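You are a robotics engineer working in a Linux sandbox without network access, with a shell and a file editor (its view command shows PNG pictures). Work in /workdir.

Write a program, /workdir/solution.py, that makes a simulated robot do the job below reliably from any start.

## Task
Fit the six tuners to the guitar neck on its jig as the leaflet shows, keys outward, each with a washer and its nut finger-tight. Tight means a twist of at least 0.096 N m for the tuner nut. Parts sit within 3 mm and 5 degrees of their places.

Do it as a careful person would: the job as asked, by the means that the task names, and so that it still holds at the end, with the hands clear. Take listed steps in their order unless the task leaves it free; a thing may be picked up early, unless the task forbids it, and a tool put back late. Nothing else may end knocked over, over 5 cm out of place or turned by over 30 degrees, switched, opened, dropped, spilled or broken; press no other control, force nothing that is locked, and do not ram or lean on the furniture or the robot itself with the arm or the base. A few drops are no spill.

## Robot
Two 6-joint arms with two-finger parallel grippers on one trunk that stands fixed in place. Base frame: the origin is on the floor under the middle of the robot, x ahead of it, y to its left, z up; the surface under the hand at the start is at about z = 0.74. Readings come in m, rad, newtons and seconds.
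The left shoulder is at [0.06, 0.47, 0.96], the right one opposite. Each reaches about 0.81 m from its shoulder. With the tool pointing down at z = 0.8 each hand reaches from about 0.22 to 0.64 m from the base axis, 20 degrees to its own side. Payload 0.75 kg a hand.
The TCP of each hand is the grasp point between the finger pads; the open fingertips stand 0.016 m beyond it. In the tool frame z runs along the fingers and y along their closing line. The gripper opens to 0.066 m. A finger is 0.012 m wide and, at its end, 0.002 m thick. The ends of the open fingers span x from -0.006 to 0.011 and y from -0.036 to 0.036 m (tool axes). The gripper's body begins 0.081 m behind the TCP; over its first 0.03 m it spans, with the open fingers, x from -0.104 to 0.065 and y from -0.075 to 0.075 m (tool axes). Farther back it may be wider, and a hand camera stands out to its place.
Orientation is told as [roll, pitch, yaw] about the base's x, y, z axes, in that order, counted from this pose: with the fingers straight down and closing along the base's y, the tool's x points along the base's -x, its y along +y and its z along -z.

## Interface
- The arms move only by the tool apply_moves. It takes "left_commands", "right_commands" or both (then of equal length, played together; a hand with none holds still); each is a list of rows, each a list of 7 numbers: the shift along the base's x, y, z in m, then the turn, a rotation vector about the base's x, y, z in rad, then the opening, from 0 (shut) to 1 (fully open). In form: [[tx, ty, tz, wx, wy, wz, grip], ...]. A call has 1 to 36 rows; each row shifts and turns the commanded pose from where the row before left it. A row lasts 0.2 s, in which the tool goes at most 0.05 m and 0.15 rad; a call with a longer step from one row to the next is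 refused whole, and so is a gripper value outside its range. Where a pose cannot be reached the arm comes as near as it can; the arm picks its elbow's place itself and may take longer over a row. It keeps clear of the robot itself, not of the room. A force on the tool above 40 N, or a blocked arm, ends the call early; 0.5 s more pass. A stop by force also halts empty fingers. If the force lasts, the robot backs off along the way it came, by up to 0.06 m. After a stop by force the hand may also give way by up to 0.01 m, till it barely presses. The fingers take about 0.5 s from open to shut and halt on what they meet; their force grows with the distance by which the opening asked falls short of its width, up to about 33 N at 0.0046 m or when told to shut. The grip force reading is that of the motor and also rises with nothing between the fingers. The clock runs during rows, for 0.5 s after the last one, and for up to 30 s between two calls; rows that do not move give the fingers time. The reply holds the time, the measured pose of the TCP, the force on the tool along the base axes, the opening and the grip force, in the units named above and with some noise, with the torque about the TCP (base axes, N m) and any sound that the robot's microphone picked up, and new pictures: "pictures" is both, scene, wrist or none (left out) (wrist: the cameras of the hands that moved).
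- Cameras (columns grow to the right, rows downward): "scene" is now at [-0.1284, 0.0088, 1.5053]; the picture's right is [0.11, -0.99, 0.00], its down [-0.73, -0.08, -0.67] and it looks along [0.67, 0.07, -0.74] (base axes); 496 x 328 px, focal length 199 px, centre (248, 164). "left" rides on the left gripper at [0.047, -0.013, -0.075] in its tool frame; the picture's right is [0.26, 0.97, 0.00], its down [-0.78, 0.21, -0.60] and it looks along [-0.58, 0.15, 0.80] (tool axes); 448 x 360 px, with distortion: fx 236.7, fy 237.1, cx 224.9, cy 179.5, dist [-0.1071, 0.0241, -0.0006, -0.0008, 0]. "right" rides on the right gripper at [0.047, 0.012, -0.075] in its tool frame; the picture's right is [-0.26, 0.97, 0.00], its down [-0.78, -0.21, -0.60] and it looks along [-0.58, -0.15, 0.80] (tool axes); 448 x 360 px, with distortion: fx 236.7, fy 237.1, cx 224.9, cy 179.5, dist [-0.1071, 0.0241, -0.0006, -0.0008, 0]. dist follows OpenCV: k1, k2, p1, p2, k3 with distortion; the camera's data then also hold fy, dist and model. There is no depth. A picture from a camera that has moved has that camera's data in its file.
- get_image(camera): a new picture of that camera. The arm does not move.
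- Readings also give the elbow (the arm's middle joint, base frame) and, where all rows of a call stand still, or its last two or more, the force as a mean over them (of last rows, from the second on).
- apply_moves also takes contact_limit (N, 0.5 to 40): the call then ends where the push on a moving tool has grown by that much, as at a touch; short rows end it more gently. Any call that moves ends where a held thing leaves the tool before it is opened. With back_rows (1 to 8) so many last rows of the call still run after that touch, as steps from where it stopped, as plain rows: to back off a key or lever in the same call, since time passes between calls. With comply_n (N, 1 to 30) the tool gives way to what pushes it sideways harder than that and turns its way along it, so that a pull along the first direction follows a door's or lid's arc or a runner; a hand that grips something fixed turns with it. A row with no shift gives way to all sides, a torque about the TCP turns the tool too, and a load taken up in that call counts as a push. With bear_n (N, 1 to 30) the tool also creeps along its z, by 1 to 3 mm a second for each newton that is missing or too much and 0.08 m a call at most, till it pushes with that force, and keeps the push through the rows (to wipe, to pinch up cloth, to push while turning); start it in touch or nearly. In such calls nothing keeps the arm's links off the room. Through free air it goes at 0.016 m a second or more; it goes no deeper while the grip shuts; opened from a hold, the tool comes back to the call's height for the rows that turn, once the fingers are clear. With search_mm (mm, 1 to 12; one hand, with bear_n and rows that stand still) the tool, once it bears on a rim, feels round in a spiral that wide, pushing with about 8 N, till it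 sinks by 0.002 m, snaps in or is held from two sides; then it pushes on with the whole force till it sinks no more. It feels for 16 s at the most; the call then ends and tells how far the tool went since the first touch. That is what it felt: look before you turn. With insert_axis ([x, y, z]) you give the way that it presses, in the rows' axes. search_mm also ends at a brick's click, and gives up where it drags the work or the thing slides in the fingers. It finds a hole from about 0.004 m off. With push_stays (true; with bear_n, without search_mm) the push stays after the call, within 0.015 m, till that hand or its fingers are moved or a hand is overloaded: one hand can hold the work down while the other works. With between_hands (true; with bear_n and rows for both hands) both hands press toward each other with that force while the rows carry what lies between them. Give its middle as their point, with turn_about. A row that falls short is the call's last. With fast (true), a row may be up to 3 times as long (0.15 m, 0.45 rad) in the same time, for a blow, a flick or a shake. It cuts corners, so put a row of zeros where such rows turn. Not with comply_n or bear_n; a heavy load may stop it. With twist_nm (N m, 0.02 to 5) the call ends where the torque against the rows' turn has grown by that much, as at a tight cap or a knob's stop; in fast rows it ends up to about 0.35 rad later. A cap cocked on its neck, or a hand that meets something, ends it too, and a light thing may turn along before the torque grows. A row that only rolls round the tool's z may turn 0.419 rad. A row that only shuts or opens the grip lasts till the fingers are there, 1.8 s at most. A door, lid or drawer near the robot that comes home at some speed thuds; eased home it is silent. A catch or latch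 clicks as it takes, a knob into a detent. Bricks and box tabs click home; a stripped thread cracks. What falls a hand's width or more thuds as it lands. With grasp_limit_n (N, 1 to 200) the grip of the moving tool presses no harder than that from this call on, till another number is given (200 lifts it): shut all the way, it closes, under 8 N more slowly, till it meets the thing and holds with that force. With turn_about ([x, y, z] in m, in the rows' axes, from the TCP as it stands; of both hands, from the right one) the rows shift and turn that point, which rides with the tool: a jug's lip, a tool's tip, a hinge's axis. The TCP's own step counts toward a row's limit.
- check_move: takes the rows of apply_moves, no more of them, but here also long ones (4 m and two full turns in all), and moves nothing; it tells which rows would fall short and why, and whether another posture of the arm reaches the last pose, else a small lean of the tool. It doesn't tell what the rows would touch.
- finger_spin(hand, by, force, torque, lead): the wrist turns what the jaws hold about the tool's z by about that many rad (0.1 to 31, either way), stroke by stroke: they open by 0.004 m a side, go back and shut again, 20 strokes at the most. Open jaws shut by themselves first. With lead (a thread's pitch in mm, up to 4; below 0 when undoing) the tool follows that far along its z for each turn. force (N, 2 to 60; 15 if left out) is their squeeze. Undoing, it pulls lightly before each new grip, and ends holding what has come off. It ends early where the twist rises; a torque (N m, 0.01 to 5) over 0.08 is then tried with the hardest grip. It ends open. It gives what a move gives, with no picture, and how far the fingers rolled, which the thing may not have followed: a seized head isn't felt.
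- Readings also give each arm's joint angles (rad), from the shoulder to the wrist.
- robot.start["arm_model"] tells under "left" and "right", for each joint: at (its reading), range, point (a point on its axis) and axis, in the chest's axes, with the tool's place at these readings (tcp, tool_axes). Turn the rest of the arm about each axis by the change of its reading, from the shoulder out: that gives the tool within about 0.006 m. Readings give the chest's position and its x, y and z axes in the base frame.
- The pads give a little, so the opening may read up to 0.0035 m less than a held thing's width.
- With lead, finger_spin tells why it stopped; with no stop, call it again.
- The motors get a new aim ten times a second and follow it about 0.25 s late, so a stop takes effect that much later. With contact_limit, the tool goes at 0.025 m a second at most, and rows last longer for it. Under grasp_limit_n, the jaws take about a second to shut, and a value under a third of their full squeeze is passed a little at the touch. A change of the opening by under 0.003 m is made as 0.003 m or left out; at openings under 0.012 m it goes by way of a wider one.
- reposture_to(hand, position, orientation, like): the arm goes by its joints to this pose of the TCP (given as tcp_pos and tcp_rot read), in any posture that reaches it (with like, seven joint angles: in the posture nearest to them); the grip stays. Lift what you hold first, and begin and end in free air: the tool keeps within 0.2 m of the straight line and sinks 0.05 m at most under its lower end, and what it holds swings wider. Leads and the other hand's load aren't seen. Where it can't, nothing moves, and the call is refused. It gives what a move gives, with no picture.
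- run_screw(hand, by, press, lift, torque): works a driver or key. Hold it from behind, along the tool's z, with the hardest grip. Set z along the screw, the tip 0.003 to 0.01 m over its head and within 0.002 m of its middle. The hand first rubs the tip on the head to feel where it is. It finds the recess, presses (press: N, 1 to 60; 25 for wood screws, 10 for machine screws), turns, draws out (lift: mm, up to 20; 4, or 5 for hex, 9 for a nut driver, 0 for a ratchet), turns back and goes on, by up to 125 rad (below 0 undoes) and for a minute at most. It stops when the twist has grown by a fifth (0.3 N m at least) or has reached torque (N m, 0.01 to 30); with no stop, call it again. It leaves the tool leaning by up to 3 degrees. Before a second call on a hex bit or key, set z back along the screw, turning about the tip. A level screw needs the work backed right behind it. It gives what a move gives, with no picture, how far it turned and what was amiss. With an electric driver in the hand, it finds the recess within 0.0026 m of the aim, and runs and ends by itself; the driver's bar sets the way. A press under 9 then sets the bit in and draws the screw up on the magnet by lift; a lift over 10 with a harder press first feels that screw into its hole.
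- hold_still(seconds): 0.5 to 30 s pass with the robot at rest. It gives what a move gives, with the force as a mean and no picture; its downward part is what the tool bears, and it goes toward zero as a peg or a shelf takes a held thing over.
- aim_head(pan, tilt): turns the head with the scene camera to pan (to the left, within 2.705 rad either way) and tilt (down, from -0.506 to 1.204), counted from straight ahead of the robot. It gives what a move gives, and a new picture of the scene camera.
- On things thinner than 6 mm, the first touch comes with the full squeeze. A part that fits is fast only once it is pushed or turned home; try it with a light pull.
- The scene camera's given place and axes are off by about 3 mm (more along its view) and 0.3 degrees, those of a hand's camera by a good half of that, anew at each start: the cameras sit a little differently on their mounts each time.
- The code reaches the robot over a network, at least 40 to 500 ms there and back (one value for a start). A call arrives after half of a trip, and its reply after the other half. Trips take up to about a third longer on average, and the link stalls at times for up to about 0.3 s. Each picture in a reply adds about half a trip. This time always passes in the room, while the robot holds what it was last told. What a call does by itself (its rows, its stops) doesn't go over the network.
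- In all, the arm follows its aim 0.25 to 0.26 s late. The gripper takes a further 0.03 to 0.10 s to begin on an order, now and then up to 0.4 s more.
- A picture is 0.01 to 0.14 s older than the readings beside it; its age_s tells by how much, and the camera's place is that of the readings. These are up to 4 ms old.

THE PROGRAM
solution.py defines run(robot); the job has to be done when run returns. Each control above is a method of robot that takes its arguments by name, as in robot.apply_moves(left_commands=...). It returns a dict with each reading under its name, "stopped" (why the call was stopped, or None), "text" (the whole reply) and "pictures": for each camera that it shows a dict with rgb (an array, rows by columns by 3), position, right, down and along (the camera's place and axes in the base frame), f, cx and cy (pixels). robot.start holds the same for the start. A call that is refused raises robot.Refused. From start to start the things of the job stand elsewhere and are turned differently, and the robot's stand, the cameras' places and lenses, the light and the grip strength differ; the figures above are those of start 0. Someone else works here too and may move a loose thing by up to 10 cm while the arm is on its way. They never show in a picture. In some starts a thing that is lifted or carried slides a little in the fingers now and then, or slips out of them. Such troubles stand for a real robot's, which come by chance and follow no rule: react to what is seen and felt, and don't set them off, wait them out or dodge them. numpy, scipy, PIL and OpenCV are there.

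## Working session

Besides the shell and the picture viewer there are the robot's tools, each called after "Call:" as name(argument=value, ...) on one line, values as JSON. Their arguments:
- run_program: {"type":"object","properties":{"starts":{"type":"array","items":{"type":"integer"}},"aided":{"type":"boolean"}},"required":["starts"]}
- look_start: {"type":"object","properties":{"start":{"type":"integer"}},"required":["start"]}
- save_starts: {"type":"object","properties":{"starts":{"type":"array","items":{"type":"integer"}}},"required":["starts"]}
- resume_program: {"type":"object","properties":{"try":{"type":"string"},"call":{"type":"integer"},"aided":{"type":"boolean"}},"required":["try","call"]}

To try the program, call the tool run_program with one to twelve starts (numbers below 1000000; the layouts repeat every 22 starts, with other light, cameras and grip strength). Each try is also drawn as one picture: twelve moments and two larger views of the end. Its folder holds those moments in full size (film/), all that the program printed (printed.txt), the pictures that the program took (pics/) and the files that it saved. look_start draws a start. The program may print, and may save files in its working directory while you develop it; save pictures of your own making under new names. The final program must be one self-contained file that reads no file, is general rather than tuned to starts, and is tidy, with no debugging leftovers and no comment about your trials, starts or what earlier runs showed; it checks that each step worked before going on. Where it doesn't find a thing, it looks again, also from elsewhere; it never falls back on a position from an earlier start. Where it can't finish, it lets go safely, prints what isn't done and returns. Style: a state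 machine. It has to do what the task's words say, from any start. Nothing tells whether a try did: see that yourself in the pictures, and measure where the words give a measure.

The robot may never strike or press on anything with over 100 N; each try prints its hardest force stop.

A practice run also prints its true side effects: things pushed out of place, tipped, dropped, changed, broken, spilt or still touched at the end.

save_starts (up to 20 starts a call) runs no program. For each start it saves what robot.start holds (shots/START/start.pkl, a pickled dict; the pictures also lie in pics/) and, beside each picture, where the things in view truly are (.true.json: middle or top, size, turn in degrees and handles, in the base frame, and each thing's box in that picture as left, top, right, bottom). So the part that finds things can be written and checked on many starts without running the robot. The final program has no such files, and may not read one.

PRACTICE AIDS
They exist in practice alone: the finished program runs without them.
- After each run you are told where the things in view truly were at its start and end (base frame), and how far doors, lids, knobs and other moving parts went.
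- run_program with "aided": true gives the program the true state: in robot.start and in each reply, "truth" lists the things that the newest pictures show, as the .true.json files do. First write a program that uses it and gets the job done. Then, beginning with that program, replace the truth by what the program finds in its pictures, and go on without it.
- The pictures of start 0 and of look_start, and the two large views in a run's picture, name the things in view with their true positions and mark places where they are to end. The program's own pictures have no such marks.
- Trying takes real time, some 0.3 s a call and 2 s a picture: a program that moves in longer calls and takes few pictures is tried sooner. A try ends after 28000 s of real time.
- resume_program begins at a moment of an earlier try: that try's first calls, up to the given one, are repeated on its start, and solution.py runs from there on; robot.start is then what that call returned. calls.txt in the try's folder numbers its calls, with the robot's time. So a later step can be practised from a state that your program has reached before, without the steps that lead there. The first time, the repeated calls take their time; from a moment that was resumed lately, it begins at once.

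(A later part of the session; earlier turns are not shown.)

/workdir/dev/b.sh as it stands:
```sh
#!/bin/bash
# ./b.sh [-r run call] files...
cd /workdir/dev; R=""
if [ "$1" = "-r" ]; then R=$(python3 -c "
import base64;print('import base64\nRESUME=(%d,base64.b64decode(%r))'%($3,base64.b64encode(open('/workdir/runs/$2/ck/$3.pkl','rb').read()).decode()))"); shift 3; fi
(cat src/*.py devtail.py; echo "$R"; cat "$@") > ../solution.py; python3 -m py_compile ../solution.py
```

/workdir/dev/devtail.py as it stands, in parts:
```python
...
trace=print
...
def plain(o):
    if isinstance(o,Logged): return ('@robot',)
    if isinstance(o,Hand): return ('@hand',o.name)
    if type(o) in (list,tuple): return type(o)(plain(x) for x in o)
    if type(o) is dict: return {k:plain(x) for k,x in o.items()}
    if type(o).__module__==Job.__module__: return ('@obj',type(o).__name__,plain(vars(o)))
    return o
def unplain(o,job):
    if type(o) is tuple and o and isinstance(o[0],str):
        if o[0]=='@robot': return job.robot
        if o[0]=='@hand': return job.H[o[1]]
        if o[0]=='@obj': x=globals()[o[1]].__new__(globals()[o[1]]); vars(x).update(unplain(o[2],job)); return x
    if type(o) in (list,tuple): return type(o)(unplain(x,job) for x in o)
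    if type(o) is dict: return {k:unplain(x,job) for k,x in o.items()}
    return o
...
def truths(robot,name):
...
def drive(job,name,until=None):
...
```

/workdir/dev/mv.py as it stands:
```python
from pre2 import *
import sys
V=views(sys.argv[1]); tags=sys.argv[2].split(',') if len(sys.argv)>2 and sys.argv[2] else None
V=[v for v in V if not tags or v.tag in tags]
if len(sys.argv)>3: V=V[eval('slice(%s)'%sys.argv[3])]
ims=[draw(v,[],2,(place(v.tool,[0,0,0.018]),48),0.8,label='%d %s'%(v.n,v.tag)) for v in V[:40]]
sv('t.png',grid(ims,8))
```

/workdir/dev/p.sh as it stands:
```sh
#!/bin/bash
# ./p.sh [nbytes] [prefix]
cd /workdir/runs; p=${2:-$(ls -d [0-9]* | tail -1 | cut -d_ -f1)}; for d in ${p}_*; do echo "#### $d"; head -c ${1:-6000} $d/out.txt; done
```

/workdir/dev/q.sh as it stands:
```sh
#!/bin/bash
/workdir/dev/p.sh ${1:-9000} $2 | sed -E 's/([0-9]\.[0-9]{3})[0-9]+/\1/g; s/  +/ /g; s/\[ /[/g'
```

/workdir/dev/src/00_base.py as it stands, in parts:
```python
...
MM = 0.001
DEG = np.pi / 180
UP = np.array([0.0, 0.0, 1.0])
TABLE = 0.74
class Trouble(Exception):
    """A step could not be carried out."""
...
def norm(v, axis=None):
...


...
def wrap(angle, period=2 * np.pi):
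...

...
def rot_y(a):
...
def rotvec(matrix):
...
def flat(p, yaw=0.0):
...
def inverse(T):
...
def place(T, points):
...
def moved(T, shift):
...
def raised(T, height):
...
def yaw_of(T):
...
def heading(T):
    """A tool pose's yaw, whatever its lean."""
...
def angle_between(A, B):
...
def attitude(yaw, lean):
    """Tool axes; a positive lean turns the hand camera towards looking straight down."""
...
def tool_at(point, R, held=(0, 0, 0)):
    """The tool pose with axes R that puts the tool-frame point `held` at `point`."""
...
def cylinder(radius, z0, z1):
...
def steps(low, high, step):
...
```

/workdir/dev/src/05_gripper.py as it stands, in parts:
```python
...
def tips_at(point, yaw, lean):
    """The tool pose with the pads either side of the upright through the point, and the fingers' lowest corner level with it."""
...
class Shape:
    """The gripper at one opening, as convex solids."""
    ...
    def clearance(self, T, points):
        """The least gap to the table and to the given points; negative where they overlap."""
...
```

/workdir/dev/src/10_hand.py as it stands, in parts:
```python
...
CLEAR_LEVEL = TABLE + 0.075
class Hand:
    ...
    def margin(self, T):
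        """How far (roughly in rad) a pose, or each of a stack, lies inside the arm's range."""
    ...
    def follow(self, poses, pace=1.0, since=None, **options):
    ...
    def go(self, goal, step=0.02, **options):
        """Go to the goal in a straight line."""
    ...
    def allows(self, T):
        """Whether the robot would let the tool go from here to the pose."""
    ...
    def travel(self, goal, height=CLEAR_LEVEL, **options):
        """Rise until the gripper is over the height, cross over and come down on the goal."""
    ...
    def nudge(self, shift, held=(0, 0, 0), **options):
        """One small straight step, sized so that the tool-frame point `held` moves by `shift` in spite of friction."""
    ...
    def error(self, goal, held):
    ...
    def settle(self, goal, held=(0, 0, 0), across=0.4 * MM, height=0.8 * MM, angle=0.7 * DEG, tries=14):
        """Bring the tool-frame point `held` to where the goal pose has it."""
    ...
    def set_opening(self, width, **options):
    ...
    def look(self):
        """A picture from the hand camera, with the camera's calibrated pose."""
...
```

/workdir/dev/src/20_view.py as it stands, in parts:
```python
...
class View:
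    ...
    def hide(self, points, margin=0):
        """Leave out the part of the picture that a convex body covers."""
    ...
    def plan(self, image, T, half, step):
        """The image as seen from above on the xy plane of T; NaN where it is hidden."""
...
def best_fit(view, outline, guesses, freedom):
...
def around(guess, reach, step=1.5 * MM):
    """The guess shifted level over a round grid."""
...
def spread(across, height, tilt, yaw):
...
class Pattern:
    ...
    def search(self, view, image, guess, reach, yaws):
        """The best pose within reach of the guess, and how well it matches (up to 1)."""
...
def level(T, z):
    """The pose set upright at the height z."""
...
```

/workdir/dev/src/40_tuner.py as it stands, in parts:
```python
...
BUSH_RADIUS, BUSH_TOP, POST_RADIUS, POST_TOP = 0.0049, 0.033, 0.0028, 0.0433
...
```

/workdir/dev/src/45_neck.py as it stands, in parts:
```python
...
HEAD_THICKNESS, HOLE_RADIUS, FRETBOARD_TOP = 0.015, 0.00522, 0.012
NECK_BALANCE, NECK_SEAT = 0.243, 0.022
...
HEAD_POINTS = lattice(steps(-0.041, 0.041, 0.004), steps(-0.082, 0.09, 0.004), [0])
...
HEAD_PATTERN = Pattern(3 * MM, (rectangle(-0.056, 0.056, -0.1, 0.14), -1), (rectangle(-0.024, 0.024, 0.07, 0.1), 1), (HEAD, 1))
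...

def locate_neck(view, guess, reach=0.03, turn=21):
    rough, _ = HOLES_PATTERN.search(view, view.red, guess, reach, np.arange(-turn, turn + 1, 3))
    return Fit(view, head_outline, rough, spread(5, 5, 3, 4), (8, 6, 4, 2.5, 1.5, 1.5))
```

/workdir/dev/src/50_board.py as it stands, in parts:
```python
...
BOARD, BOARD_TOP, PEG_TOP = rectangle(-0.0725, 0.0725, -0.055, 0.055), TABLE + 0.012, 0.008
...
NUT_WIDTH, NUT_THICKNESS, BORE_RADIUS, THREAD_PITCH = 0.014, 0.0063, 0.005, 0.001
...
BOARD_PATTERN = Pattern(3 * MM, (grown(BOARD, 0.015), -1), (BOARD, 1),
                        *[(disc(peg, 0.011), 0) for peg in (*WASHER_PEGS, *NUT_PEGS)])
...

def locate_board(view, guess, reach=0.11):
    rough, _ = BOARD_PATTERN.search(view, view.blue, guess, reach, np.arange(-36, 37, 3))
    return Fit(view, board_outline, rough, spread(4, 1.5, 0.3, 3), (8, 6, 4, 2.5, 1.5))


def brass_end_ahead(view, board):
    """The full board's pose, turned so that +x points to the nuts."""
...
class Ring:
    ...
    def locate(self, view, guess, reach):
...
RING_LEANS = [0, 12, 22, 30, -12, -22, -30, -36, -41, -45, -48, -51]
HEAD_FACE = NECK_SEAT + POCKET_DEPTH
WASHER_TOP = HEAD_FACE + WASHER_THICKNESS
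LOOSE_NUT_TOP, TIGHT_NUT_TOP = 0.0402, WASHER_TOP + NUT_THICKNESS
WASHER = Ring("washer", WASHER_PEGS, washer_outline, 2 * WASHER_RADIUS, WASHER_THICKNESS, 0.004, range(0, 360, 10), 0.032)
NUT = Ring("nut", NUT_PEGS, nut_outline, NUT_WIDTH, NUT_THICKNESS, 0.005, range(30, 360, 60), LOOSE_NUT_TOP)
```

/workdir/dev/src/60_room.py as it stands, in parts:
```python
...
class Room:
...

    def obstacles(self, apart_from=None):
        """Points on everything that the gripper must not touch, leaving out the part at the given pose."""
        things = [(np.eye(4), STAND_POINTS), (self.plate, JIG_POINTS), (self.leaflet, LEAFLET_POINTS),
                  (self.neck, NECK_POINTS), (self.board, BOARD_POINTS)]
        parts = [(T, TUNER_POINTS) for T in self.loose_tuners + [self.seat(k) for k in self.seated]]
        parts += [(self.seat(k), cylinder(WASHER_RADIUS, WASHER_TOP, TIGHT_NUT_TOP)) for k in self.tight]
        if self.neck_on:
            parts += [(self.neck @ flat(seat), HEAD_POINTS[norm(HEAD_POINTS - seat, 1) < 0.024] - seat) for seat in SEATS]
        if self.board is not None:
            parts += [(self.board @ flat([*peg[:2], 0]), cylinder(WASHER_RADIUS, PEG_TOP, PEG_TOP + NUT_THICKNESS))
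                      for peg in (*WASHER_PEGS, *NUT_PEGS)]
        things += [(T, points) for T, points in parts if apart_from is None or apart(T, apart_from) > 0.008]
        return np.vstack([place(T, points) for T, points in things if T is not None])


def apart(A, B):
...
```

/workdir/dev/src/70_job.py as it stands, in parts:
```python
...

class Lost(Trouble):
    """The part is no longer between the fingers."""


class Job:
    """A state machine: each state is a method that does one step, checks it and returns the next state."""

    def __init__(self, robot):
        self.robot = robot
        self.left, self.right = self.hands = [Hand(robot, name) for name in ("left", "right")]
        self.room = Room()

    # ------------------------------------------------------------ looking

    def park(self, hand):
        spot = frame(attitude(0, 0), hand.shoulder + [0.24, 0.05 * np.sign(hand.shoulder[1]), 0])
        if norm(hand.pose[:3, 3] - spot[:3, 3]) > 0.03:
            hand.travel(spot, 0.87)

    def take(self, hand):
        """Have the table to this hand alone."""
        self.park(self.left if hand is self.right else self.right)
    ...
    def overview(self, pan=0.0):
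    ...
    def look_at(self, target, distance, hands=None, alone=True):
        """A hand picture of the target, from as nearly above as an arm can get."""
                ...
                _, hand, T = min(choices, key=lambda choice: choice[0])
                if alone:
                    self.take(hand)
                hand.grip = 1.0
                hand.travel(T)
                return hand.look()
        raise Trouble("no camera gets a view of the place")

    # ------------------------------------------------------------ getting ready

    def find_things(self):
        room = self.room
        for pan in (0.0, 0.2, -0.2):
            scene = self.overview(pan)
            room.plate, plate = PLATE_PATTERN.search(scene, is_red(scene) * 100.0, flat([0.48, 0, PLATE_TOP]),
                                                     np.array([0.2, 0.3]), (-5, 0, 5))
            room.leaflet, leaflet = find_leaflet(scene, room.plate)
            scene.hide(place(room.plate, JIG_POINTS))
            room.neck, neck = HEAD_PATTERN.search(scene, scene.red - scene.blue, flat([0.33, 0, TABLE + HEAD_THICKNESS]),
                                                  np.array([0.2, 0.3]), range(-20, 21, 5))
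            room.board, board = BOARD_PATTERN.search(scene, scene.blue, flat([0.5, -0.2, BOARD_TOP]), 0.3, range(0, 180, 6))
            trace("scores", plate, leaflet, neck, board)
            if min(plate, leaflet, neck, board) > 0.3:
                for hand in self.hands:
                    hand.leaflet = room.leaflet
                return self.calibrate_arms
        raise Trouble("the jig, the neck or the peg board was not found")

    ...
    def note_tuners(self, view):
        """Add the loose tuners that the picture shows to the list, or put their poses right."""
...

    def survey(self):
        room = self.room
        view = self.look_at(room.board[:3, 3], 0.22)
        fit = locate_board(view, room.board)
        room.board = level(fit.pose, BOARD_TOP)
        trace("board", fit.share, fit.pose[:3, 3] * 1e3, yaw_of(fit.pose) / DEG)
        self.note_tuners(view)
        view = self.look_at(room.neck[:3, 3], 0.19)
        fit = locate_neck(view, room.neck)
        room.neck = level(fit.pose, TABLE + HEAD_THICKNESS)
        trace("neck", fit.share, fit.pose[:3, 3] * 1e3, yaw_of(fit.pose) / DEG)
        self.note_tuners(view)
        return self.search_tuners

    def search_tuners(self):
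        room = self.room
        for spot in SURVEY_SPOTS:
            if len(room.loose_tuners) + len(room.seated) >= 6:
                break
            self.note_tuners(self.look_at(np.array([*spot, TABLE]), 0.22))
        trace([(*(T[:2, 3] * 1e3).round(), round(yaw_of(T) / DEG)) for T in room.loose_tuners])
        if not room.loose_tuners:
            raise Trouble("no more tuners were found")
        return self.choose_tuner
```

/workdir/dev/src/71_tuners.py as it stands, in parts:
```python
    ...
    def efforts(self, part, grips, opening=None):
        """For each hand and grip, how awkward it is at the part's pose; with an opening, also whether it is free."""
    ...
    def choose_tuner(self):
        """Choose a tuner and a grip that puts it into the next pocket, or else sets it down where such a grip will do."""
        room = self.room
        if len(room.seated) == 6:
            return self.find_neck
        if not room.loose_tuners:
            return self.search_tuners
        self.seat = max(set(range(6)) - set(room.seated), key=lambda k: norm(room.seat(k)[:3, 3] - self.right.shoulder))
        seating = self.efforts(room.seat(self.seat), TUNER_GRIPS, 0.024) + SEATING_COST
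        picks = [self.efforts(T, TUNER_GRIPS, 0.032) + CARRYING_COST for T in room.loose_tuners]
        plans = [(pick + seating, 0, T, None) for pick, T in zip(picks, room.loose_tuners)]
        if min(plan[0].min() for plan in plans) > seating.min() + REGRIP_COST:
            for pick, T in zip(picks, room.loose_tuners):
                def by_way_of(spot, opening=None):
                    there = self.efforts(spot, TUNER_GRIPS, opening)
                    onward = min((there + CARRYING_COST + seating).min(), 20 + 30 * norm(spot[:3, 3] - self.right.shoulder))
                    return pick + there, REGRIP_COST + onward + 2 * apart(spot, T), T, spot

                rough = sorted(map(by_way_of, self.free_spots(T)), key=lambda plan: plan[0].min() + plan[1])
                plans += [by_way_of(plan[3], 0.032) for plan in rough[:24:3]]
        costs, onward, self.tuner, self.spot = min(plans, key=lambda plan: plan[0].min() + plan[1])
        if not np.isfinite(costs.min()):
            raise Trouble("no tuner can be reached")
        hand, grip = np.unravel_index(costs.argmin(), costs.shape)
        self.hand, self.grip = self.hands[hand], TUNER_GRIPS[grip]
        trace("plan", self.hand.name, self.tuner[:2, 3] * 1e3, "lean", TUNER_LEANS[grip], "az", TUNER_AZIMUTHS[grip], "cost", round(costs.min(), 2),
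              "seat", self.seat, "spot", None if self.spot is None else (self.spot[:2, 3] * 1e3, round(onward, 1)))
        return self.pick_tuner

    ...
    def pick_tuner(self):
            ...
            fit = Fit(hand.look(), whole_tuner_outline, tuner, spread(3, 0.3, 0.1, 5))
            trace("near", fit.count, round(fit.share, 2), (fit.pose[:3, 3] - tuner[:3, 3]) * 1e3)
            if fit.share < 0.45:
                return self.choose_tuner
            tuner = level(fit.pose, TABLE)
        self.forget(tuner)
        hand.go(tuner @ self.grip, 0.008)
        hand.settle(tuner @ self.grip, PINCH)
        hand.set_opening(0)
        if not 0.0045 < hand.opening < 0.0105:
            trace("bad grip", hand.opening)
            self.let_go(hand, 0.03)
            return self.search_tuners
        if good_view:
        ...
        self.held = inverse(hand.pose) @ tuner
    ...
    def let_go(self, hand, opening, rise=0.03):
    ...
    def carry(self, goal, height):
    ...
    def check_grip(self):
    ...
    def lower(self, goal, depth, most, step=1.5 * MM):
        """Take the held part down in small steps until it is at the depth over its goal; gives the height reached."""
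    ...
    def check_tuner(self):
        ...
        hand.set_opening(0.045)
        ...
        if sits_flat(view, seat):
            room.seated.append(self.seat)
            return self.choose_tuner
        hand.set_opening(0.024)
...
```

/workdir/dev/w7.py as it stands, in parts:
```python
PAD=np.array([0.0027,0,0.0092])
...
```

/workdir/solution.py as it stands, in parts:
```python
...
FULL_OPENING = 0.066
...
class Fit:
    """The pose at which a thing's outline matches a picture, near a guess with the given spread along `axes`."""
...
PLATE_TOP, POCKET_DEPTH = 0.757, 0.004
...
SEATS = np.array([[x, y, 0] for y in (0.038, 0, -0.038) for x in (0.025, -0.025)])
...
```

```bash
cd /workdir/dev && python3 - <<'E'
def sub(f,a,b):
    s=open(f).read(); assert a in s,(f,a); open(f,'w').write(s.replace(a,b))
sub('src/60_room.py','''        if self.neck_on:
            parts += [(self.neck @ flat(seat), HEAD_POINTS[norm(HEAD_POINTS - seat, 1) < 0.024] - seat) for seat in SEATS]
''','')
sub('src/60_room.py','''    def obstacles(self, apart_from=None):
        """Points on everything that the gripper must not touch, leaving out the part at the given pose."""''','''    def obstacles(self, apart_from=None):
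        """Points on everything that the gripper must not touch, leaving out the part at the given pose and what lies under it."""''')
sub('src/60_room.py','''        return np.vstack([place(T, points) for T, points in things if T is not None])
''','''        points = np.vstack([place(T, points) for T, points in things if T is not None])
        if self.neck_on and apart_from is not None and apart(apart_from, self.plate) < 0.06:
            points = points[points[:, 2] > self.neck[2, 3] + MM]
        return points
''')
sub('src/70_job.py','''    # ------------------------------------------------------------ getting ready
''','''    def relocate(self, guess, locate, distance, in_scene, hands=None):
        """A view and a fit of a thing, which may have been moved since it was last seen."""
        for _ in range(4):
            view = self.look_at(guess[:3, 3], distance, hands)
            fit = locate(view, guess)
            trace("relocate", round(fit.share, 2), (fit.pose[:3, 3] - guess[:3, 3]) * 1e3, wrap(yaw_of(fit.pose) - yaw_of(guess)) / DEG)
            if fit.share > 0.5 and apart(fit.pose, guess) < 0.035:
                return view, fit.pose
            guess = level(fit.pose, guess[2, 3]) if fit.share > 0.5 else in_scene(self.overview(), guess)[0]
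        raise Trouble("the neck or the peg board is no longer to be found")

    def sight_board(self):
        view, pose = self.relocate(self.room.board, locate_board, 0.2, spot_board)
        self.room.board = level(pose, BOARD_TOP)
        return view

    def sight_loose_neck(self):
        view, pose = self.relocate(self.room.neck, locate_neck, 0.2, spot_neck, [self.right])
        self.room.neck = level(pose, TABLE + HEAD_THICKNESS)
        return view

    # ------------------------------------------------------------ getting ready
''')
sub('src/70_job.py','''            room.neck, neck = HEAD_PATTERN.search(scene, scene.red - scene.blue, flat([0.33, 0, TABLE + HEAD_THICKNESS]),
                                                  np.array([0.2, 0.3]), range(-20, 21, 5))
            room.board, board = BOARD_PATTERN.search(scene, scene.blue, flat([0.5, -0.2, BOARD_TOP]), 0.3, range(0, 180, 6))
''','''            room.neck, neck = spot_neck(scene, flat([0.33, 0, TABLE + HEAD_THICKNESS]))
            room.board, board = spot_board(scene, flat([0.5, -0.2, BOARD_TOP]))
''')
s=open('src/70_job.py').read()
i=s.index('    def survey(self):'); j=s.index('    def search_tuners')
s=s[:i]+'''    def survey(self):
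        room = self.room
        view = self.sight_board()
        room.board = brass_end_ahead(view, room.board)
        self.note_tuners(view)
        self.note_tuners(self.sight_loose_neck())
        trace("board", room.board[:3, 3] * 1e3, yaw_of(room.board) / DEG, "neck", room.neck[:3, 3] * 1e3, yaw_of(room.neck) / DEG)
        return self.search_tuners

'''+s[j:]
s=s.replace('''class Lost(Trouble):''','''NECK_GRIPS = [tool_at([0, NECK_BALANCE, 0.003 + 0.024 * np.sin(tilt * DEG) * 0.4], rot_y(tilt * DEG) @ attitude(yaw * DEG, lean * DEG), [0, 0, 0.006])
              for tilt in (0, 8, 15, 22) for lean, yaw in ((0, -90), (0, 90), (-15, -90), (-30, -90))]
NECK_OPENING = 0.06

STROKE_OPENING, STROKE_GRIP, SNUG_TWIST, TIGHT_TWIST = 0.03, 23, 0.1, 0.16
LOWEST_TIPS = WASHER_TOP + 0.0019
FLAT = 60 * DEG


class Lost(Trouble):''')
s=s.replace('''    # ------------------------------------------------------------ looking
''','''    def next_step(self):
        room = self.room
        if len(room.seated) < 6:
            return self.choose_tuner
        if not room.neck_on:
            return self.find_neck
        if len(room.tight) < 6:
            return self.choose_ring
        return self.finish

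    def finish(self):
        for hand in self.hands:
            self.park(hand)

    # ------------------------------------------------------------ looking
''')
open('src/70_job.py','w').write(s)
sub('src/71_tuners.py','''        if len(room.seated) == 6:
            return self.find_neck
''','')
sub('src/71_tuners.py','''            room.seated.append(self.seat)
            return self.choose_tuner''','''            room.seated.append(self.seat)
            return self.next_step''')
sub('src/71_tuners.py','hand.set_opening(0)','hand.set_opening(0, grasp_limit_n=FULL_GRIP)')
sub('src/45_neck.py','''def locate_neck(view, guess, reach=0.03, turn=21):''','''def spot_neck(scene, guess):
    return HEAD_PATTERN.search(scene, scene.red - scene.blue, guess, np.array([0.2, 0.3]), range(-30, 31, 5))


def locate_neck(view, guess, reach=0.06, turn=24):''')
sub('src/50_board.py','''def locate_board(''','''def spot_board(scene, guess):
    return BOARD_PATTERN.search(scene, scene.blue, guess, 0.3, range(-90, 90, 6))


def locate_board(''')
E
cat > src/72_neck.py <<'E'
    # ------------------------------------------------------------ the neck onto the posts

    def find_neck(self):
        self.sight_loose_neck()
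        return self.pick_neck

    def track_neck(self, guess, reach=0.02):
        """The neck's pose as the right hand's camera sees it."""
        view = self.right.look()
        fit = best_fit(view, head_outline, [raised(guess, k * 0.004) for k in range(-6, 3)], spread(2, 3, 1.5, 1))
        if fit.share < 0.6:
            fit = max(fit, locate_neck(view, guess, reach, 9), key=lambda fit: fit.count)
        trace("  neck", round(fit.share, 2), (fit.pose[:3, 3] - self.room.plate[:3, 3] - UP * NECK_SEAT) * 1e3, rotvec(fit.pose[:3, :3] @ self.room.plate[:3, :3].T) / DEG, "vs guess", (fit.pose[:3, 3] - guess[:3, 3]) * 1e3, "op %.1f" % (self.left.opening * 1e3), self.left.reply["left_ft_force"])
        if fit.share < 0.45:
            raise Trouble("the headstock is out of sight")
        return fit.pose

    def pick_neck(self):
        """The left hand takes the neck where it balances, while the right hand's camera watches the headstock."""
        room = self.room
        self.hand = hand = self.left
        self.goal = raised(room.plate, NECK_SEAT)
        hand.grip = NECK_OPENING / FULL_OPENING
        grips = [G for G in NECK_GRIPS
                 if hand.margin(np.array([raised(T, h) @ G for T in (room.neck, self.goal) for h in (0, 0.05)])).min() > 0.02]
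        if not grips:
            raise Trouble("the neck is out of reach")
        hand.travel(raised(room.neck @ grips[0], 0.08))
        self.grip = next((G for G in grips if hand.allows(moved(room.neck @ G, [-0.003, 0, 0]))), grips[-1])
        trace("neck grip", [k for k, G in enumerate(NECK_GRIPS) if G is self.grip], (room.neck @ self.grip)[:3, 3] * 1e3)
        hand.travel(raised(room.neck @ self.grip, 0.035))
        neck = self.track_neck(room.neck)
        if apart(neck, room.neck) > 0.004 or angle_between(neck, room.neck) > 4 * DEG:
            return self.find_neck
        hand.settle(raised(room.neck @ self.grip, 0.028), across=1.5 * MM, height=3 * MM, angle=1.5 * DEG)
        hand.go(room.neck @ self.grip, 0.008)
        hand.settle(room.neck @ self.grip, across=1.2 * MM, height=1.2 * MM, angle=1.5 * DEG, tries=6)
        hand.set_opening(0, grasp_limit_n=FULL_GRIP)
        if not 0.04 < hand.opening < 0.054:
            self.let_go(hand, NECK_OPENING, 0.06)
            return self.find_neck
        self.held = inverse(hand.pose) @ self.track_neck(room.neck)
        return self.carry_neck

    def follow_neck(self):
        """See anew how the neck lies in the hand; gives its pose."""
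        hand = self.left
        if hand.opening < 0.03:
            raise Lost("the neck slipped out of the fingers")
        neck = self.track_neck(hand.pose @ self.held)
        self.held = inverse(hand.pose) @ neck
        return neck

    def carry_neck(self):
        room, hand = self.room, self.left
        hand.go(raised(hand.pose, 0.012), 0.004)
        room.neck = self.follow_neck()
        lifted = raised(self.goal, 0.05)
        view = self.look_at(lifted[:3, 3] - UP * 0.02, 0.2, [self.right], alone=False)
        plate = Fit(view, plate_outline, room.plate, spread(1, 1, 0.2, 0.2), (4, 3, 2, 1.5))
        trace("plate", plate.share, (plate.pose[:3, 3] - room.plate[:3, 3]) * 1e3, rotvec(plate.pose[:3, :3]) / DEG)
        self.goal = raised(plate.pose, NECK_SEAT)
        hand.go(level(room.neck, lifted[2, 3]) @ inverse(self.held), 0.01)
        hand.go(raised(self.goal, 0.05) @ inverse(self.held), 0.015)
        return self.align_neck

    def align_neck(self):
        """Bring the holes over the posts, and down to just over the bushes."""
        hand, neck = self.left, self.follow_neck()
        for _ in range(12):
            twist = np.abs(rotvec(neck[:3, :3] @ self.goal[:3, :3].T))
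            if (twist < np.array([0.6, 1.2, 0.3]) * DEG).all():
                break
            hand.go(raised(self.goal, 0.041) @ inverse(self.held))
            neck = self.follow_neck()
        for height, across in ((0.037, 0.8), (0.031, 1.0), (0.026, 0.35)):
            hand.settle(raised(self.goal, height) @ inverse(self.held), self.held[:3, 3], across * MM, 1.2 * MM, np.pi, 16)
            self.follow_neck()
        return self.lower_neck

    def lower_neck(self):
        """Feel the holes onto the bushes and let the neck down."""
        hand, held = self.left, self.held
        for k in range(14):
            miss = self.goal[:3, 3] - (hand.pose @ self.held)[:3, 3]
            lag = hand.error(self.goal @ inverse(held), held[:3, 3])[2] - miss[2]
            trace("lag %.1f" % (lag * 1e3))
            if -miss[2] < 0.019 or lag > 0.007:
                break
            stuck = lag > 0.0015
            dither = 0.7 * MM * stuck * np.array([np.cos(2.4 * k), np.sin(2.4 * k)])
            hand.nudge(np.r_[0.8 * miss[:2] + dither, -(0.6 if stuck else 1.5) * MM], held[:3, 3])
            self.follow_neck()
        if (hand.pose @ self.held)[2, 3] - self.goal[2, 3] > 0.019:
            hand.go(raised(hand.pose, 0.022), 0.005)
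            return self.align_neck
        hand.go(raised(hand.pose, (self.goal @ inverse(held))[2, 3] - 0.002 - hand.pose[2, 3]), 0.002)
        self.track_neck(self.goal)
        self.let_go(hand, NECK_OPENING + 0.002, 0.06)
        return self.check_neck

    def check_neck(self):
        room = self.room
        room.neck = self.track_neck(raised(self.goal, 0.016))
        trace(truths(self.robot, "guitar neck"), [(t['tilt'], t['foot_top_z']) for t in truths(self.robot, 'tuner')])
        if norm(room.neck[:3, 3] - self.goal[:3, 3]) > 2.5 * MM:
            return self.pick_neck
        room.neck, room.neck_on = raised(room.plate, NECK_SEAT), True
        return self.next_step

E
cat > src/74_rings.py <<'E'
    # ------------------------------------------------------------ washers and nuts from the board to the posts

    def choose_ring(self):
        """Choose the next post, and a washer or nut for it."""
        room = self.room
        self.kind = kind = WASHER if len(room.washers) < 6 else NUT
        done = room.washers if kind is WASHER else room.tight
        self.seat = max(set(range(6)) - set(done), key=lambda k: norm(room.seat(k)[:3, 3] - self.right.shoulder))
        view = self.sight_board()
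        fits = [kind.locate(view, room.board @ flat(peg), 1.6 * MM) for peg in kind.pegs]
        trace(kind.name, "seat", self.seat, [(fit.count, round(fit.share, 2)) for fit in fits])
        rings = [level(fit.pose, BOARD_TOP + kind.pegs[0, 2]) for fit in fits if fit.share > 0.6]
        if not rings:
            raise Trouble(f"no {kind.name} is left on the board")
        self.ring = max(rings, key=lambda T: norm(T[:3, 3] - self.right.shoulder))
        return self.plan_ring

    def plan_ring(self):
        """Choose a hand and a lean that suit both places; the ring may turn about its axis on the way."""
        kind = self.kind
        foot = self.room.seat(self.seat)[:3, 3]
        picks = self.efforts(self.ring, kind.grips, kind.opening) + np.where(kind.leans < 0, 3, 1.5) * (kind.leans / 45) ** 2
        yaws = np.arange(0, 360, 10) * DEG
        plans = []
        for lean in RING_LEANS:
            grips = np.array([tips_at(np.zeros(3), yaw, lean * DEG) for yaw in yaws])
            drops = self.efforts(flat(foot + UP * (HEAD_FACE + 0.002)), grips, kind.opening - 0.004)
            for hand, pick, drop in zip(self.hands, np.where(kind.leans == lean, picks, np.inf), drops):
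                plans.append((pick.min() + drop.min(), hand, pick.argmin(), yaws[drop.argmin()], lean * DEG))
        cost, self.hand, grip, self.yaw, self.lean = min(plans, key=lambda plan: plan[0])
        if not np.isfinite(cost):
            raise Trouble(f"no hand can bring a {kind.name} to its post")
        self.grip = kind.grips[grip]
        trace("plan", self.hand.name, self.ring[:2, 3] * 1e3, "lean", self.lean / DEG, "yaws", round(heading(self.ring @ self.grip) / DEG), self.yaw / DEG, "cost %.2f" % cost)
        return self.pick_ring

    def pick_ring(self):
        kind, hand = self.kind, self.take(self.hand)
        hand.grip = kind.opening / FULL_OPENING
        hand.travel(raised(self.ring @ self.grip, 0.016))
        fit = kind.locate(hand.look(), self.ring, 3.1 * MM)
        trace("near", fit.count, round(fit.share, 2), (fit.pose[:3, 3] - self.ring[:3, 3]) * 1e3, rotvec(fit.pose[:3, :3] @ self.ring[:3, :3].T) / DEG)
        if fit.share < 0.5:
            return self.choose_ring
        ring = flat(fit.pose[:3, 3], yaw_of(fit.pose if kind is NUT else self.ring))
        hand.go(raised(ring @ self.grip, 0.002), 0.007)
        hand.settle(ring @ self.grip, PAD, across=0.5 * MM, height=0.6 * MM, angle=1.2 * DEG)
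        hand.set_opening(0, grasp_limit_n=14)
        trace("opening %.1f" % (hand.opening * 1e3))
        if not kind.width - 0.003 < hand.opening < kind.width + 0.0005:
            self.let_go(hand, kind.opening)
            return self.choose_ring
        self.held = inverse(hand.pose) @ ring
        self.held[1, 3] = 0
        hand.go(raised(hand.pose, 0.014), 0.004)
        return self.place_ring

    def see_posts(self, view, seat):
        """The foot of a post where this picture has it."""
        fit = Fit(view, posts_outline, self.room.plate, spread(1, 0.4, 0.1, 0.3), (4, 3, 2, 1.5, 1.5))
        trace("  posts", fit.count, round(fit.share, 2), (place(fit.pose, SEATS[seat]) - place(self.room.plate, SEATS[seat])) * 1e3)
        return place(fit.pose, SEATS[seat] - UP * POCKET_DEPTH)

    def place_ring(self):
        """Line the ring up over its post, by pictures that show both, and let it down onto the bush."""
        kind, hand = self.kind, self.hand
        foot = self.room.seat(self.seat)[:3, 3]

        def bottom_at(height):
            return tool_at(foot + UP * (height + kind.thickness), attitude(self.yaw, self.lean), self.held[:3, 3])

        self.carry(bottom_at(POST_TOP + 0.008), CLEAR_LEVEL)
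        hand.settle(bottom_at(POST_TOP + 0.006), self.held[:3, 3], across=3 * MM, height=2.5 * MM, angle=1.5 * DEG)
        for height, across in ((POST_TOP + 0.002, 0.6), (BUSH_TOP + 0.003, 0.3)):
            view = hand.look()
            guess = hand.pose @ self.held
            fit = kind.locate(view, guess, 1.6 * MM)
            if fit.share < 0.5:
                fit = best_fit(view, kind.outline, [T for z in (-2, 0, 2) for T in around(raised(guess, z * MM), 4.6 * MM)], spread(2, 2, 10, 5))
            trace("in hand", fit.count, round(fit.share, 2), place(inverse(hand.pose), fit.pose[:3, 3]) * 1e3 - self.held[:3, 3] * 1e3, rotvec(fit.pose[:3, :3] @ guess[:3, :3].T) / DEG)
            if fit.share > 0.5:
                self.held = inverse(hand.pose) @ fit.pose
            view.hide(place(hand.pose @ self.held, kind.body), 1)
            foot = self.see_posts(view, self.seat)
            ok = hand.settle(bottom_at(height), self.held[:3, 3], across * MM, 1.2 * MM, np.pi, 25)
            trace("  settled", ok, hand.error(bottom_at(height), self.held[:3, 3]) * 1e3)
            self.check_grip()
        height = self.lower(bottom_at(kind.release - kind.thickness), 0.5 * MM, 7, 1.2 * MM)
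        trace("  down to %.1f" % (height * 1e3), hand.error(bottom_at(kind.release - kind.thickness), self.held[:3, 3]) * 1e3, "op %.1f" % (hand.opening * 1e3))
        self.check_grip()
        self.let_go(hand, kind.opening - 0.004, 0.025)
        self.phase = self.yaw
        return self.check_washer if kind is WASHER else self.plan_strokes

    def check_washer(self):
        room, hand = self.room, self.hand
        hand.set_opening(0.045)
        view = hand.look()
        foot = self.see_posts(view, self.seat)
        view.hide(np.vstack([cylinder(BUSH_RADIUS, WASHER_TOP, BUSH_TOP), cylinder(POST_RADIUS, BUSH_TOP, POST_TOP)]) + foot, 1)
        fit = Fit(view, washer_outline, flat(foot + UP * WASHER_TOP), spread(0.5, 0.4, 0.5, 0.1), (3, 2, 1.5, 1.5))
        trace("washer", fit.count, round(fit.share, 2), (fit.pose[:3, 3] - foot) * 1e3, [(t['centre'], t['tilt']) for t in truths(self.robot, 'fibre washer') if norm(t['centre'][:2] - foot[:2]) < 0.02])
        if fit.share > 0.6 and norm(fit.pose[:3, 3] - foot - UP * WASHER_TOP) < 1.5 * MM:
            room.washers.append(self.seat)
            return self.next_step
        raise Trouble("a washer is not down on the headstock")

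E
cat > src/76_nuts.py <<'E'
    # ------------------------------------------------------------ turning a nut down

    def plan_strokes(self):
        """Choose the hand and lean that give long strokes well within the arm's range."""
        seat = self.room.seat(self.seat)
        shape, obstacles = Shape(STROKE_OPENING), self.room.obstacles(apart_from=seat)
        yaws = np.arange(0, 360, 5) * DEG
        plans = []
        for lean in np.array([0, -8, -15, -22, -28, -34, -39, -43, -47]) * DEG:
            poses = np.array([tips_at(place(seat, UP * LOWEST_TIPS), yaw, lean) for yaw in yaws])
            free = np.array([shape.clearance(T, obstacles) > 0.002 for T in poses])
            for hand in self.hands:
                margins = np.where(free, np.minimum(hand.margin(poses), hand.margin(raised(poses, 0.025))), -1)
                for flats in range(1, 6):
                    worst = np.min([np.roll(margins, -k) for k in range(12 * flats + 3)], axis=0)
                    if worst.max() > 0.01:
                        cost = 1 / flats + lean ** 2 + 0.05 / (0.03 + worst.max())
                        plans.append((cost, hand, lean, yaws[worst.argmax()], flats * FLAT + 10 * DEG))
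        if not plans:
            raise Trouble("no hand can turn a nut")
        cost, self.hand, self.lean, self.yaw, self.span = min(plans, key=lambda plan: plan[0])
        trace("strokes", self.hand.name, "lean", self.lean / DEG, "from", self.yaw / DEG, "span", self.span / DEG, "cost %.2f" % cost)
        self.foot, self.nut_top, self.twist = seat[:3, 3], LOOSE_NUT_TOP, SNUG_TWIST
        hand = self.take(self.hand)
        hand.grip = 0.045 / FULL_OPENING
        hand.travel(self.stroke_pose(self.stroke_start(), 0.016))
        return self.check_nut

    def stroke_start(self):
        """The first yaw of the range at which the pads meet two flats."""
        return self.yaw + self.span - (self.yaw + self.span - self.phase) % FLAT

    def stroke_pose(self, yaw, lift=0.0):
        return tips_at(self.foot + UP * (max(self.nut_top - 0.0062, LOWEST_TIPS) + lift), yaw, self.lean)

    def arc(self, start, end, lifts, step=7.6 * DEG):
        count = int(abs(end - start) / step) + 1
        return [self.stroke_pose(start + (end - start) * k, np.interp(k, np.linspace(0, 1, len(lifts)), lifts))
                for k in np.arange(1, count + 1) / count]

    def check_nut(self):
        """See how far down its thread the nut is, and where its flats are."""
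        room, hand = self.room, self.hand
        view = hand.look()
        self.foot = self.see_posts(view, self.seat)
        view.hide(cylinder(POST_RADIUS, LOOSE_NUT_TOP, POST_TOP) + self.foot, 1)
        nut = flat(self.foot, self.phase + FLAT / 2)
        guesses = [raised(nut, top) for top in steps(TIGHT_NUT_TOP, LOOSE_NUT_TOP, 1.3 * MM)]
        if self.nut_top == LOOSE_NUT_TOP:
            guesses += around(guesses[-1], 1.6 * MM)
        fit = best_fit(view, nut_outline, [T @ flat((0, 0, 0), yaw * DEG) for T in guesses for yaw in (0, -20, 20)], spread(0.4, 1, 1.5, 8))
        trace("nut", fit.count, round(fit.share, 2), (fit.pose[:3, 3] - self.foot) * 1e3, rotvec(fit.pose[:3, :3] @ nut[:3, :3].T) / DEG, "expected %.1f" % (self.nut_top * 1e3), [(t['centre'], t['tilt']) for t in truths(self.robot, 'tuner nut') if norm(t['centre'][:2] - self.foot[:2]) < 0.02])
        if fit.share < 0.45:
            raise Trouble("a nut is not on its post")
        self.nut_top, self.phase = fit.pose[2, 3] - self.foot[2], yaw_of(fit.pose) - FLAT / 2
        if self.twist is None and self.nut_top < TIGHT_NUT_TOP + 1.2 * MM:
            room.tight.append(self.seat)
            return self.next_step
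        self.twist = SNUG_TWIST
        hand.grip = STROKE_OPENING / FULL_OPENING
        hand.follow(self.arc(self.hand_yaw(), self.stroke_start(), [0.016, 0.006]))
        return self.grip_nut

    def hand_yaw(self):
        middle = self.yaw + self.span / 2
        return middle + wrap(heading(self.hand.pose) - middle)

    def grip_nut(self):
        """Shut gently on two flats, so that a fingertip that is too low does the washer no harm."""
        hand, goal = self.hand, self.stroke_pose(self.stroke_start())
        n = self.robot.n
        ok = hand.settle(goal, PAD, across=1.3 * MM, height=0.7 * MM if self.nut_top < 0.0375 else 1.5 * MM, angle=4 * DEG)
        self.anchor = hand.pose
        hand.set_opening(0, grasp_limit_n=8)
        trace("top %.2f" % (self.nut_top * 1e3), "yaw %.0f" % (self.hand_yaw() / DEG), ok, self.robot.n - n, hand.error(goal, PAD) * 1e3, "op %.1f" % (hand.opening * 1e3))
        if abs(hand.opening - NUT_WIDTH) < 0.001:
            return self.turn_nut
        return self.leave_nut

    def turn_nut(self):
        """One clockwise stroke. The first rise of the twist is followed by a slow, harder stroke that must end the same way."""
        hand, start, snug = self.hand, self.stroke_start(), self.twist == TIGHT_TWIST
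        end = max(self.yaw, start - 28 * DEG) if snug else self.yaw
        press = -np.interp(self.nut_top, [0.036, 0.039], [0, 0.002])
        path = self.arc(start, end, [press, press, press, 0], (2.5 if snug else 7.6) * DEG)
        stopped = hand.follow(path, since=self.anchor, twist_nm=self.twist, grasp_limit_n=STROKE_GRIP)["stopped"]
        self.phase = self.hand_yaw()
        self.nut_top -= (start - self.phase) / (2 * np.pi) * THREAD_PITCH
        trace("     turned %.0f" % ((start - self.phase) / DEG), hand.error(path[-1], PAD) * 1e3, "op %.1f" % (hand.opening * 1e3), hand.reply[hand.name + "_moment"], [(t['centre'][2], t['yaw']) for t in truths(self.robot, 'tuner nut') if norm(t['centre'][:2] - self.foot[:2]) < 0.02])
        resisted = stopped or hand.opening > NUT_WIDTH
        if snug and resisted:
            self.twist = None
            return self.leave_nut
        if self.nut_top < TIGHT_NUT_TOP - 1.5 * THREAD_PITCH:
            return self.leave_nut
        if resisted or (snug and start - end > 25 * DEG):
            self.twist = TIGHT_TWIST if resisted else SNUG_TWIST
        hand.set_opening(STROKE_OPENING)
        hand.follow(self.arc(self.phase, self.stroke_start(), [0.003, 0.003, 0.001]), since=None if stopped else path[-1])
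        return self.grip_nut

    def leave_nut(self):
        hand = self.hand
        hand.set_opening(STROKE_OPENING)
        hand.go(self.stroke_pose(self.hand_yaw(), 0.016), 0.008)
        hand.set_opening(0.045)
        return self.check_nut

E
cat > src/90_run.py <<'E'
E
cat > main2.py <<'E'
@dev
def run(job,name):
    r=job.room
    if not hasattr(r,'washers'):
        r.washers,r.tight,r.neck_on=[],[],name=='choose_washer'
        r.plate[2,3]=PLATE_TOP
        for h in job.hands: h.shift=h.shift-UP*MM
        r.board[2,3]=BOARD_TOP
        if r.neck_on: r.neck=raised(r.plate,NECK_SEAT)
        name='next_step'
    drive(job,name)
E
./b.sh -r 023_start7 299 main2.py && echo ok
```

```text
ok
```

```bash
cd /workdir/dev && python3 - <<'E'
def sub(f,a,b):
    s=open(f).read(); assert a in s,(f,a); open(f,'w').write(s.replace(a,b))
sub('devtail.py',"    if isinstance(o,Hand): return ('@hand',o.name)\n","    if isinstance(o,Hand): return ('@hand',o.name)\n    if isinstance(o,Ring): return ('@ring',o.name)\n")
sub('devtail.py',"        if o[0]=='@robot': return job.robot\n","        if o[0]=='@robot': return job.robot\n        if o[0]=='@ring': return WASHER if o[1]=='washer' else NUT\n")
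E
./b.sh -r 023_start7 299 main2.py && echo ok
```

```text
ok
```

Call:
resume_program(try="023_start7", call=299, aided=true)

```text
start 7: the program ran to its end; ended at 666 s after 200 calls; force stops 0; side effects: nk washer5 is still touched; nk tuner6 is still touched; picture: runs/033_start7/film.png
truly, at the start (base frame, m): guitar neck middle [0.248, 0.327, 0.754], turned -87.0 degrees; tuner middle [0.549, -0.098, 0.762], turned -51.0 degrees; fibre washer middle [0.427, -0.203, 0.761], turned -97.0 degrees; tuner middle [0.401, -0.385, 0.762], turned 83.0 degrees; fibre washer middle [0.461, -0.207, 0.761], turned -97.0 degrees; tuner middle [0.337, -0.317, 0.762], turned -59.0 degrees; fibre washer middle [0.495, -0.211, 0.761], turned -97.0 degrees; tuner middle [0.335, -0.176, 0.762], turned 41.0 degrees; fibre washer middle [0.423, -0.237, 0.761], turned -97.0 degrees; tuner middle [0.64, -0.169, 0.762], turned 9.0 degrees; fibre washer middle [0.457, -0.241, 0.761], turned -97.0 degrees; tuner middle [0.282, -0.406, 0.762], turned -30.0 degrees; tuner nut middle [0.419, -0.271, 0.763], turned -97.0 degrees; tuner nut middle [0.453, -0.275, 0.763], turned -97.0 degrees; tuner nut middle [0.487, -0.278, 0.763], turned -97.0 degrees; tuner nut middle [0.415, -0.304, 0.763], turned -97.0 degrees
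truly, at the end (base frame, m): guitar neck middle [0.389, 0.194, 0.786], turned -91.0 degrees; tuner middle [0.349, -0.036, 0.774], turned -89.0 degrees; fibre washer middle [0.426, -0.204, 0.761], turned -97.0 degrees; tuner middle [0.428, -0.036, 0.778], turned 91.0 degrees; fibre washer middle [0.409, -0.037, 0.795], turned 42.0 degrees; tuner middle [0.349, 0.002, 0.773], turned -89.0 degrees; fibre washer middle [0.422, -0.238, 0.761], turned -97.0 degrees; tuner middle [0.348, -0.074, 0.774], turned -90.0 degrees; fibre washer middle [0.407, -0.076, 0.804], turned -146.0 degrees; tuner middle [0.425, -0.075, 0.791], turned 91.0 degrees; fibre washer middle [0.361, 0.002, 0.786], turned -121.0 degrees; tuner nut middle [0.418, -0.272, 0.763], turned -97.0 degrees; tuner nut middle [0.452, -0.276, 0.763], turned -97.0 degrees; tuner nut middle [0.485, -0.28, 0.763], turned -97.0 degrees; tuner nut middle [0.414, -0.305, 0.763], turned -97.0 degrees; tuner nut middle [0.448, -0.309, 0.763], turned -97.0 degrees
```

```bash
cd /workdir/dev && ./q.sh 14000
```

```text
#### 033_start7
== next_step [299]
== find_neck [299]
relocate 1.0 [0.08 0.07 -0.11] -0.024
== pick_neck [301]
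neck grip [0] [250.84 333.63 764. ]
 neck 1.0 [-132.44 131.18 -23.29] [0.12 0.15 2.92] vs guess [0.04 -0.03 -0.29] op 60.1 [1.4, -1.2, 3.4]
 [307] ["left hand out of reach, approached as far as the arm can: row 4 (row 4: the arm would meet the robot's body; short by 0.004 m and 0.0 rad)"]
 neck 1.0 [-134.28 131.23 -23.35] [0.13 0.3 3. ] vs guess [-1.8 0.02 -0.35] op 45.9 [2.1, -3.3, 1.6]
== carry_neck [312]
 neck 0.99 [-136.09 132.71 -12.08] [0.36 0.49 2.91] vs guess [-0.08 0.26 0.4 ] op 45.9 [0.2, -0.6, -11.9]
plate 0.686 [0.06 -0.1 0.13] [0. -0.01 -0.33]
== align_neck [318]
 neck 0.86 [0.35 1.21 47.04] [0.07 -0.41 0.25] vs guess [1.01 0.66 -1.25] op 45.9 [-9.0, 7.3, -3.8]
 neck 0.96 [-0.02 0.46 36.43] [0.49 -0.34 -0.56] vs guess [-0.17 -0.22 -0.18] op 45.9 [-6.5, 6.6, -5.5]
 neck 0.97 [0.76 -0.11 31.46] [-0.2 -1.31 -0.61] vs guess [0.11 0.42 -0.5 ] op 45.9 [0.6, -2.1, -0.8]
 neck 0.98 [0.39 0.1 27.32] [0.72 -0.52 -0.52] vs guess [0.32 -0.04 0.98] op 45.9 [-8.2, 6.3, -3.1]
== lower_neck [331]
lag 0.0
 neck 0.96 [1.89 -1.07 26.04] [0.01 -1.26 -0.53] vs guess [-0.08 -0.06 0.09] op 45.9 [0.6, -1.2, -1.4]
lag 0.1
 neck 0.97 [-0.61 0.93 22.98] [0.62 -0.16 -0.34] vs guess [-0.04 0.05 -0.44] op 45.9 [-6.7, 7.2, -4.1]
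lag -0.3
 neck 0.97 [-0.22 -0.8 21.71] [-0.01 -0.86 -0.09] vs guess [-0.39 -0.07 -0.67] op 45.9 [2.6, -0.3, -1.1]
lag -1.0
 neck 0.97 [-0.58 -0.02 20.37] [0.24 -0.34 -0.23] vs guess [0.66 0.08 1.13] op 45.9 [-10.0, 7.2, -2.5]
lag 0.1
 neck 0.96 [-0.16 -0.22 19.53] [0.21 -0.2 -0.21] vs guess [-0.32 0.02 -0.24] op 45.9 [-9.6, 5.7, -2.6]
lag -0.1
 neck 0.97 [-0.08 -0.72 18.41] [0.13 -0.4 -0.22] vs guess [0.01 -0.44 0.11] op 45.9 [-8.4, 6.3, -1.8]
lag -0.0
 neck 0.7 [1.04 -1.25 0.25] [0.37 1.1 -0.2 ] vs guess [0.98 -1.15 0.12] op 45.9 [-1.9, 0.8, 3.2]
== check_neck [347]
 neck 0.7 [1.08 -1.25 0.64] [0.49 1.08 -0.22] vs guess [1.02 -1.15 -15.49] op 62.0 [-0.7, 1.0, -5.4]
[{'name': 'guitar neck', 'centre': [0.395, 0.196, 0.778], 'size': [0.633, 0.082, 0.028], 'yaw': -90.0, 'tilt': 0, 'foot_top_z': [0.764, 0.791]}] [(0, [0.752, 0.795]), (0, [0.752, 0.795]), (0, [0.752, 0.795]), (0, [0.752, 0.795]), (0, [0.752, 0.795]), (0, [0.752, 0.795])]
== next_step [348]
== choose_ring [348]
relocate 1.0 [0.16 -0.18 -1.18] 0.015
washer seat 0 [(21, 0.68), (46, 0.75), (45, 0.74), (45, 0.74), (43, 0.7), (39, 0.64)]
== plan_ring [351]
plan right [494.54 -218.37] lean 12.0 yaws -57 260.0 cost 0.82
== pick_ring [351]
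near 40 0.66 [0.24 0.94 -0.25] [0.44 0.16 7.42]
opening 17.0
== place_ring [362]
in hand 44 1.0 [-0.05 -0.82 0.19] [0.22 0.13 0.03]
 posts 42 0.52 [0.17 -0.32 -0.03]
 settled True [0.15 -0.34 -1.16]
in hand 44 0.98 [-0.11 -0.07 0.13] [0.01 0.14 -0.01]
 posts 45 0.56 [0.38 -0.14 0.02]
 settled False [-0.11 -0.41 -0.26]
 down to -1.1 [0.4 -0.67 1.1 ] op 17.0
== check_washer [403]
 posts 99 0.62 [0.21 -0.82 -0.37]
washer 39 1.0 [0.29 0.19 27.33] [([0.419, 0.004, 0.779], 0)]
== next_step [405]
== choose_ring [405]
relocate 1.0 [-0.2 0.18 -0.98] -0.012
washer seat 1 [(16, 0.7), (46, 0.75), (21, 0.34), (45, 0.74), (45, 0.74), (44, 0.72)]
== plan_ring [407]
plan right [490.36 -251.83] lean 12.0 yaws -57 270.0 cost 0.73
== pick_ring [407]
near 39 0.64 [0.01 0.58 -0.39] [0.54 0.06 -3.18]
opening 17.0
== place_ring [415]
in hand 44 0.98 [-0.17 -0.85 0.21] [0.09 0.14 -0.09]
 posts 62 0.75 [0.6 -0.33 0.24]
 settled True [-0. -0.13 -0.25]
in hand 44 0.98 [-0.09 -0.01 0.18] [0.06 0.15 0.1 ]
 posts 58 0.67 [0.32 -0.34 0.2 ]
 settled True [0.14 0.17 -0.31]
 down to -1.6 [1.19 -0.13 1.61] op 17.0
== check_washer [430]
 posts 74 0.6 [0.3 -0.62 0.02]
washer 39 1.0 [0.25 -0.41 27.39] [([0.368, 0.003, 0.779], 0)]
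== next_step [432]
== choose_ring [432]
relocate 1.0 [-1.38 -0.74 -1.11] -0.043
washer seat 2 [(17, 0.74), (46, 0.75), (21, 0.34), (45, 0.74), (43, 0.7), (20, 0.33)]
== plan_ring [434]
plan right [459.38 -214.78] lean 12.0 yaws 133 270.0 cost 0.80
== pick_ring [434]
near 43 0.7 [-0.7 0.25 -0.3 ] [-0.38 -0.03 -6.64]
opening 17.0
== place_ring [446]
in hand 42 0.93 [-0.95 -0.77 0. ] [0.01 0.12 0.01]
 posts 57 0.44 [0.32 -0.06 -0.03]
 settled True [0.41 -0.08 0.64]
in hand 43 0.96 [-0.16 -0.04 0.17] [0.05 0.04 -0.14]
 posts 61 0.49 [0.12 -0.73 -0.31]
 settled True [-0.05 -0.22 0.05]
 down to -0.2 [0.83 0.06 0.24] op 17.0
== check_washer [467]
 posts 73 0.44 [0.22 -0.76 -0.38]
washer 38 0.97 [0.07 -0.26 27.4 ] [([0.418, -0.035, 0.779], 0)]
== next_step [469]
== choose_ring [469]
relocate 1.0 [-0.41 -0.23 -1.22] -0.007
washer seat 4 [(13, 0.93), (22, 0.36), (23, 0.38), (46, 0.75), (44, 0.72), (22, 0.36)]
== plan_ring [471]
plan right [454.86 -248.78] lean 0.0 yaws 33 270.0 cost 1.02
== pick_ring [471]
near 55 0.9 [-0.15 0.79 -0.21] [0.04 0.77 -7.75]
opening 16.4
== place_ring [479]
in hand 22 0.51 [-2.3 -0.54 0.03] [0.02 0.27 -0.09]
 posts 59 0.53 [0.67 -0.24 -0.21]
 settled True [0.47 -0.15 0.67]
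in hand 24 0.59 [-0.22 -1.48 0.08] [-0.1 0.27 -0.1 ]
 posts 54 0.6 [0.01 -0.95 -0.4 ]
 [487] apply_moves stopped: stopped in row 1 (right hand): the held thing left the tool; the commanded pose is now the measured one
 [487] ['stopped in row 1 (right hand): the held thing left the tool; the commanded pose is now the measured one']
 settled True [0.21 -0.21 -0.94]
 down to 6.3 [-0.65 -0.9 -6.32] op 7.7
== check_washer [497]
 posts 22 0.14 [0.29 0.04 0. ]
washer 4 0.12 [0.45 -0.24 27.58] [([0.407, -0.076, 0.804], 15)]
Traceback (most recent call last):
 File "solution.py", line 1704, in run
 f(job,name)
 ~^^^^^^^^^^
 File "solution.py", line 1726, in run
 drive(job,name)
 ~~~~~^^^^^^^^^^
 File "solution.py", line 1712, in drive
 TAG[0]=state.__name__; checkpoint(job,state.__name__); print('== %s [%d]'%(state.__name__,job.robot.n)); state=state()
 ~~~~~^^
 File "solution.py", line 1520, in check_washer
 raise Trouble("a washer is not down on the headstock")
<run_path>.Trouble: a washer is not down on the headstock
```

```bash
cd /workdir/dev && python3 mv.py 033_start7 pick_ring,place_ring,check_washer && sed -n '470,500p' ../runs/033_start7/calls.txt | cut -c1-200
```

```text
470 622.9 s apply_moves
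471 623.1 s get_image
472 633.9 s apply_moves
473 634.8 s apply_moves
474 635.0 s get_image
475 637.3 s apply_moves
476 638.2 s apply_moves
477 639.1 s apply_moves
478 640.6 s apply_moves
479 642.1 s apply_moves
480 648.4 s apply_moves
481 649.3 s apply_moves
482 649.5 s get_image
483 650.9 s apply_moves
484 651.8 s apply_moves
485 652.0 s get_image
486 653.4 s apply_moves
487 655.0 s apply_moves
488 656.4 s apply_moves
489 657.3 s apply_moves
490 658.1 s apply_moves
491 659.0 s apply_moves
492 659.9 s apply_moves
493 660.8 s apply_moves
494 661.7 s apply_moves
495 662.6 s apply_moves
496 663.7 s apply_moves
497 665.0 s apply_moves
498 666.1 s apply_moves
499 666.3 s get_image
```

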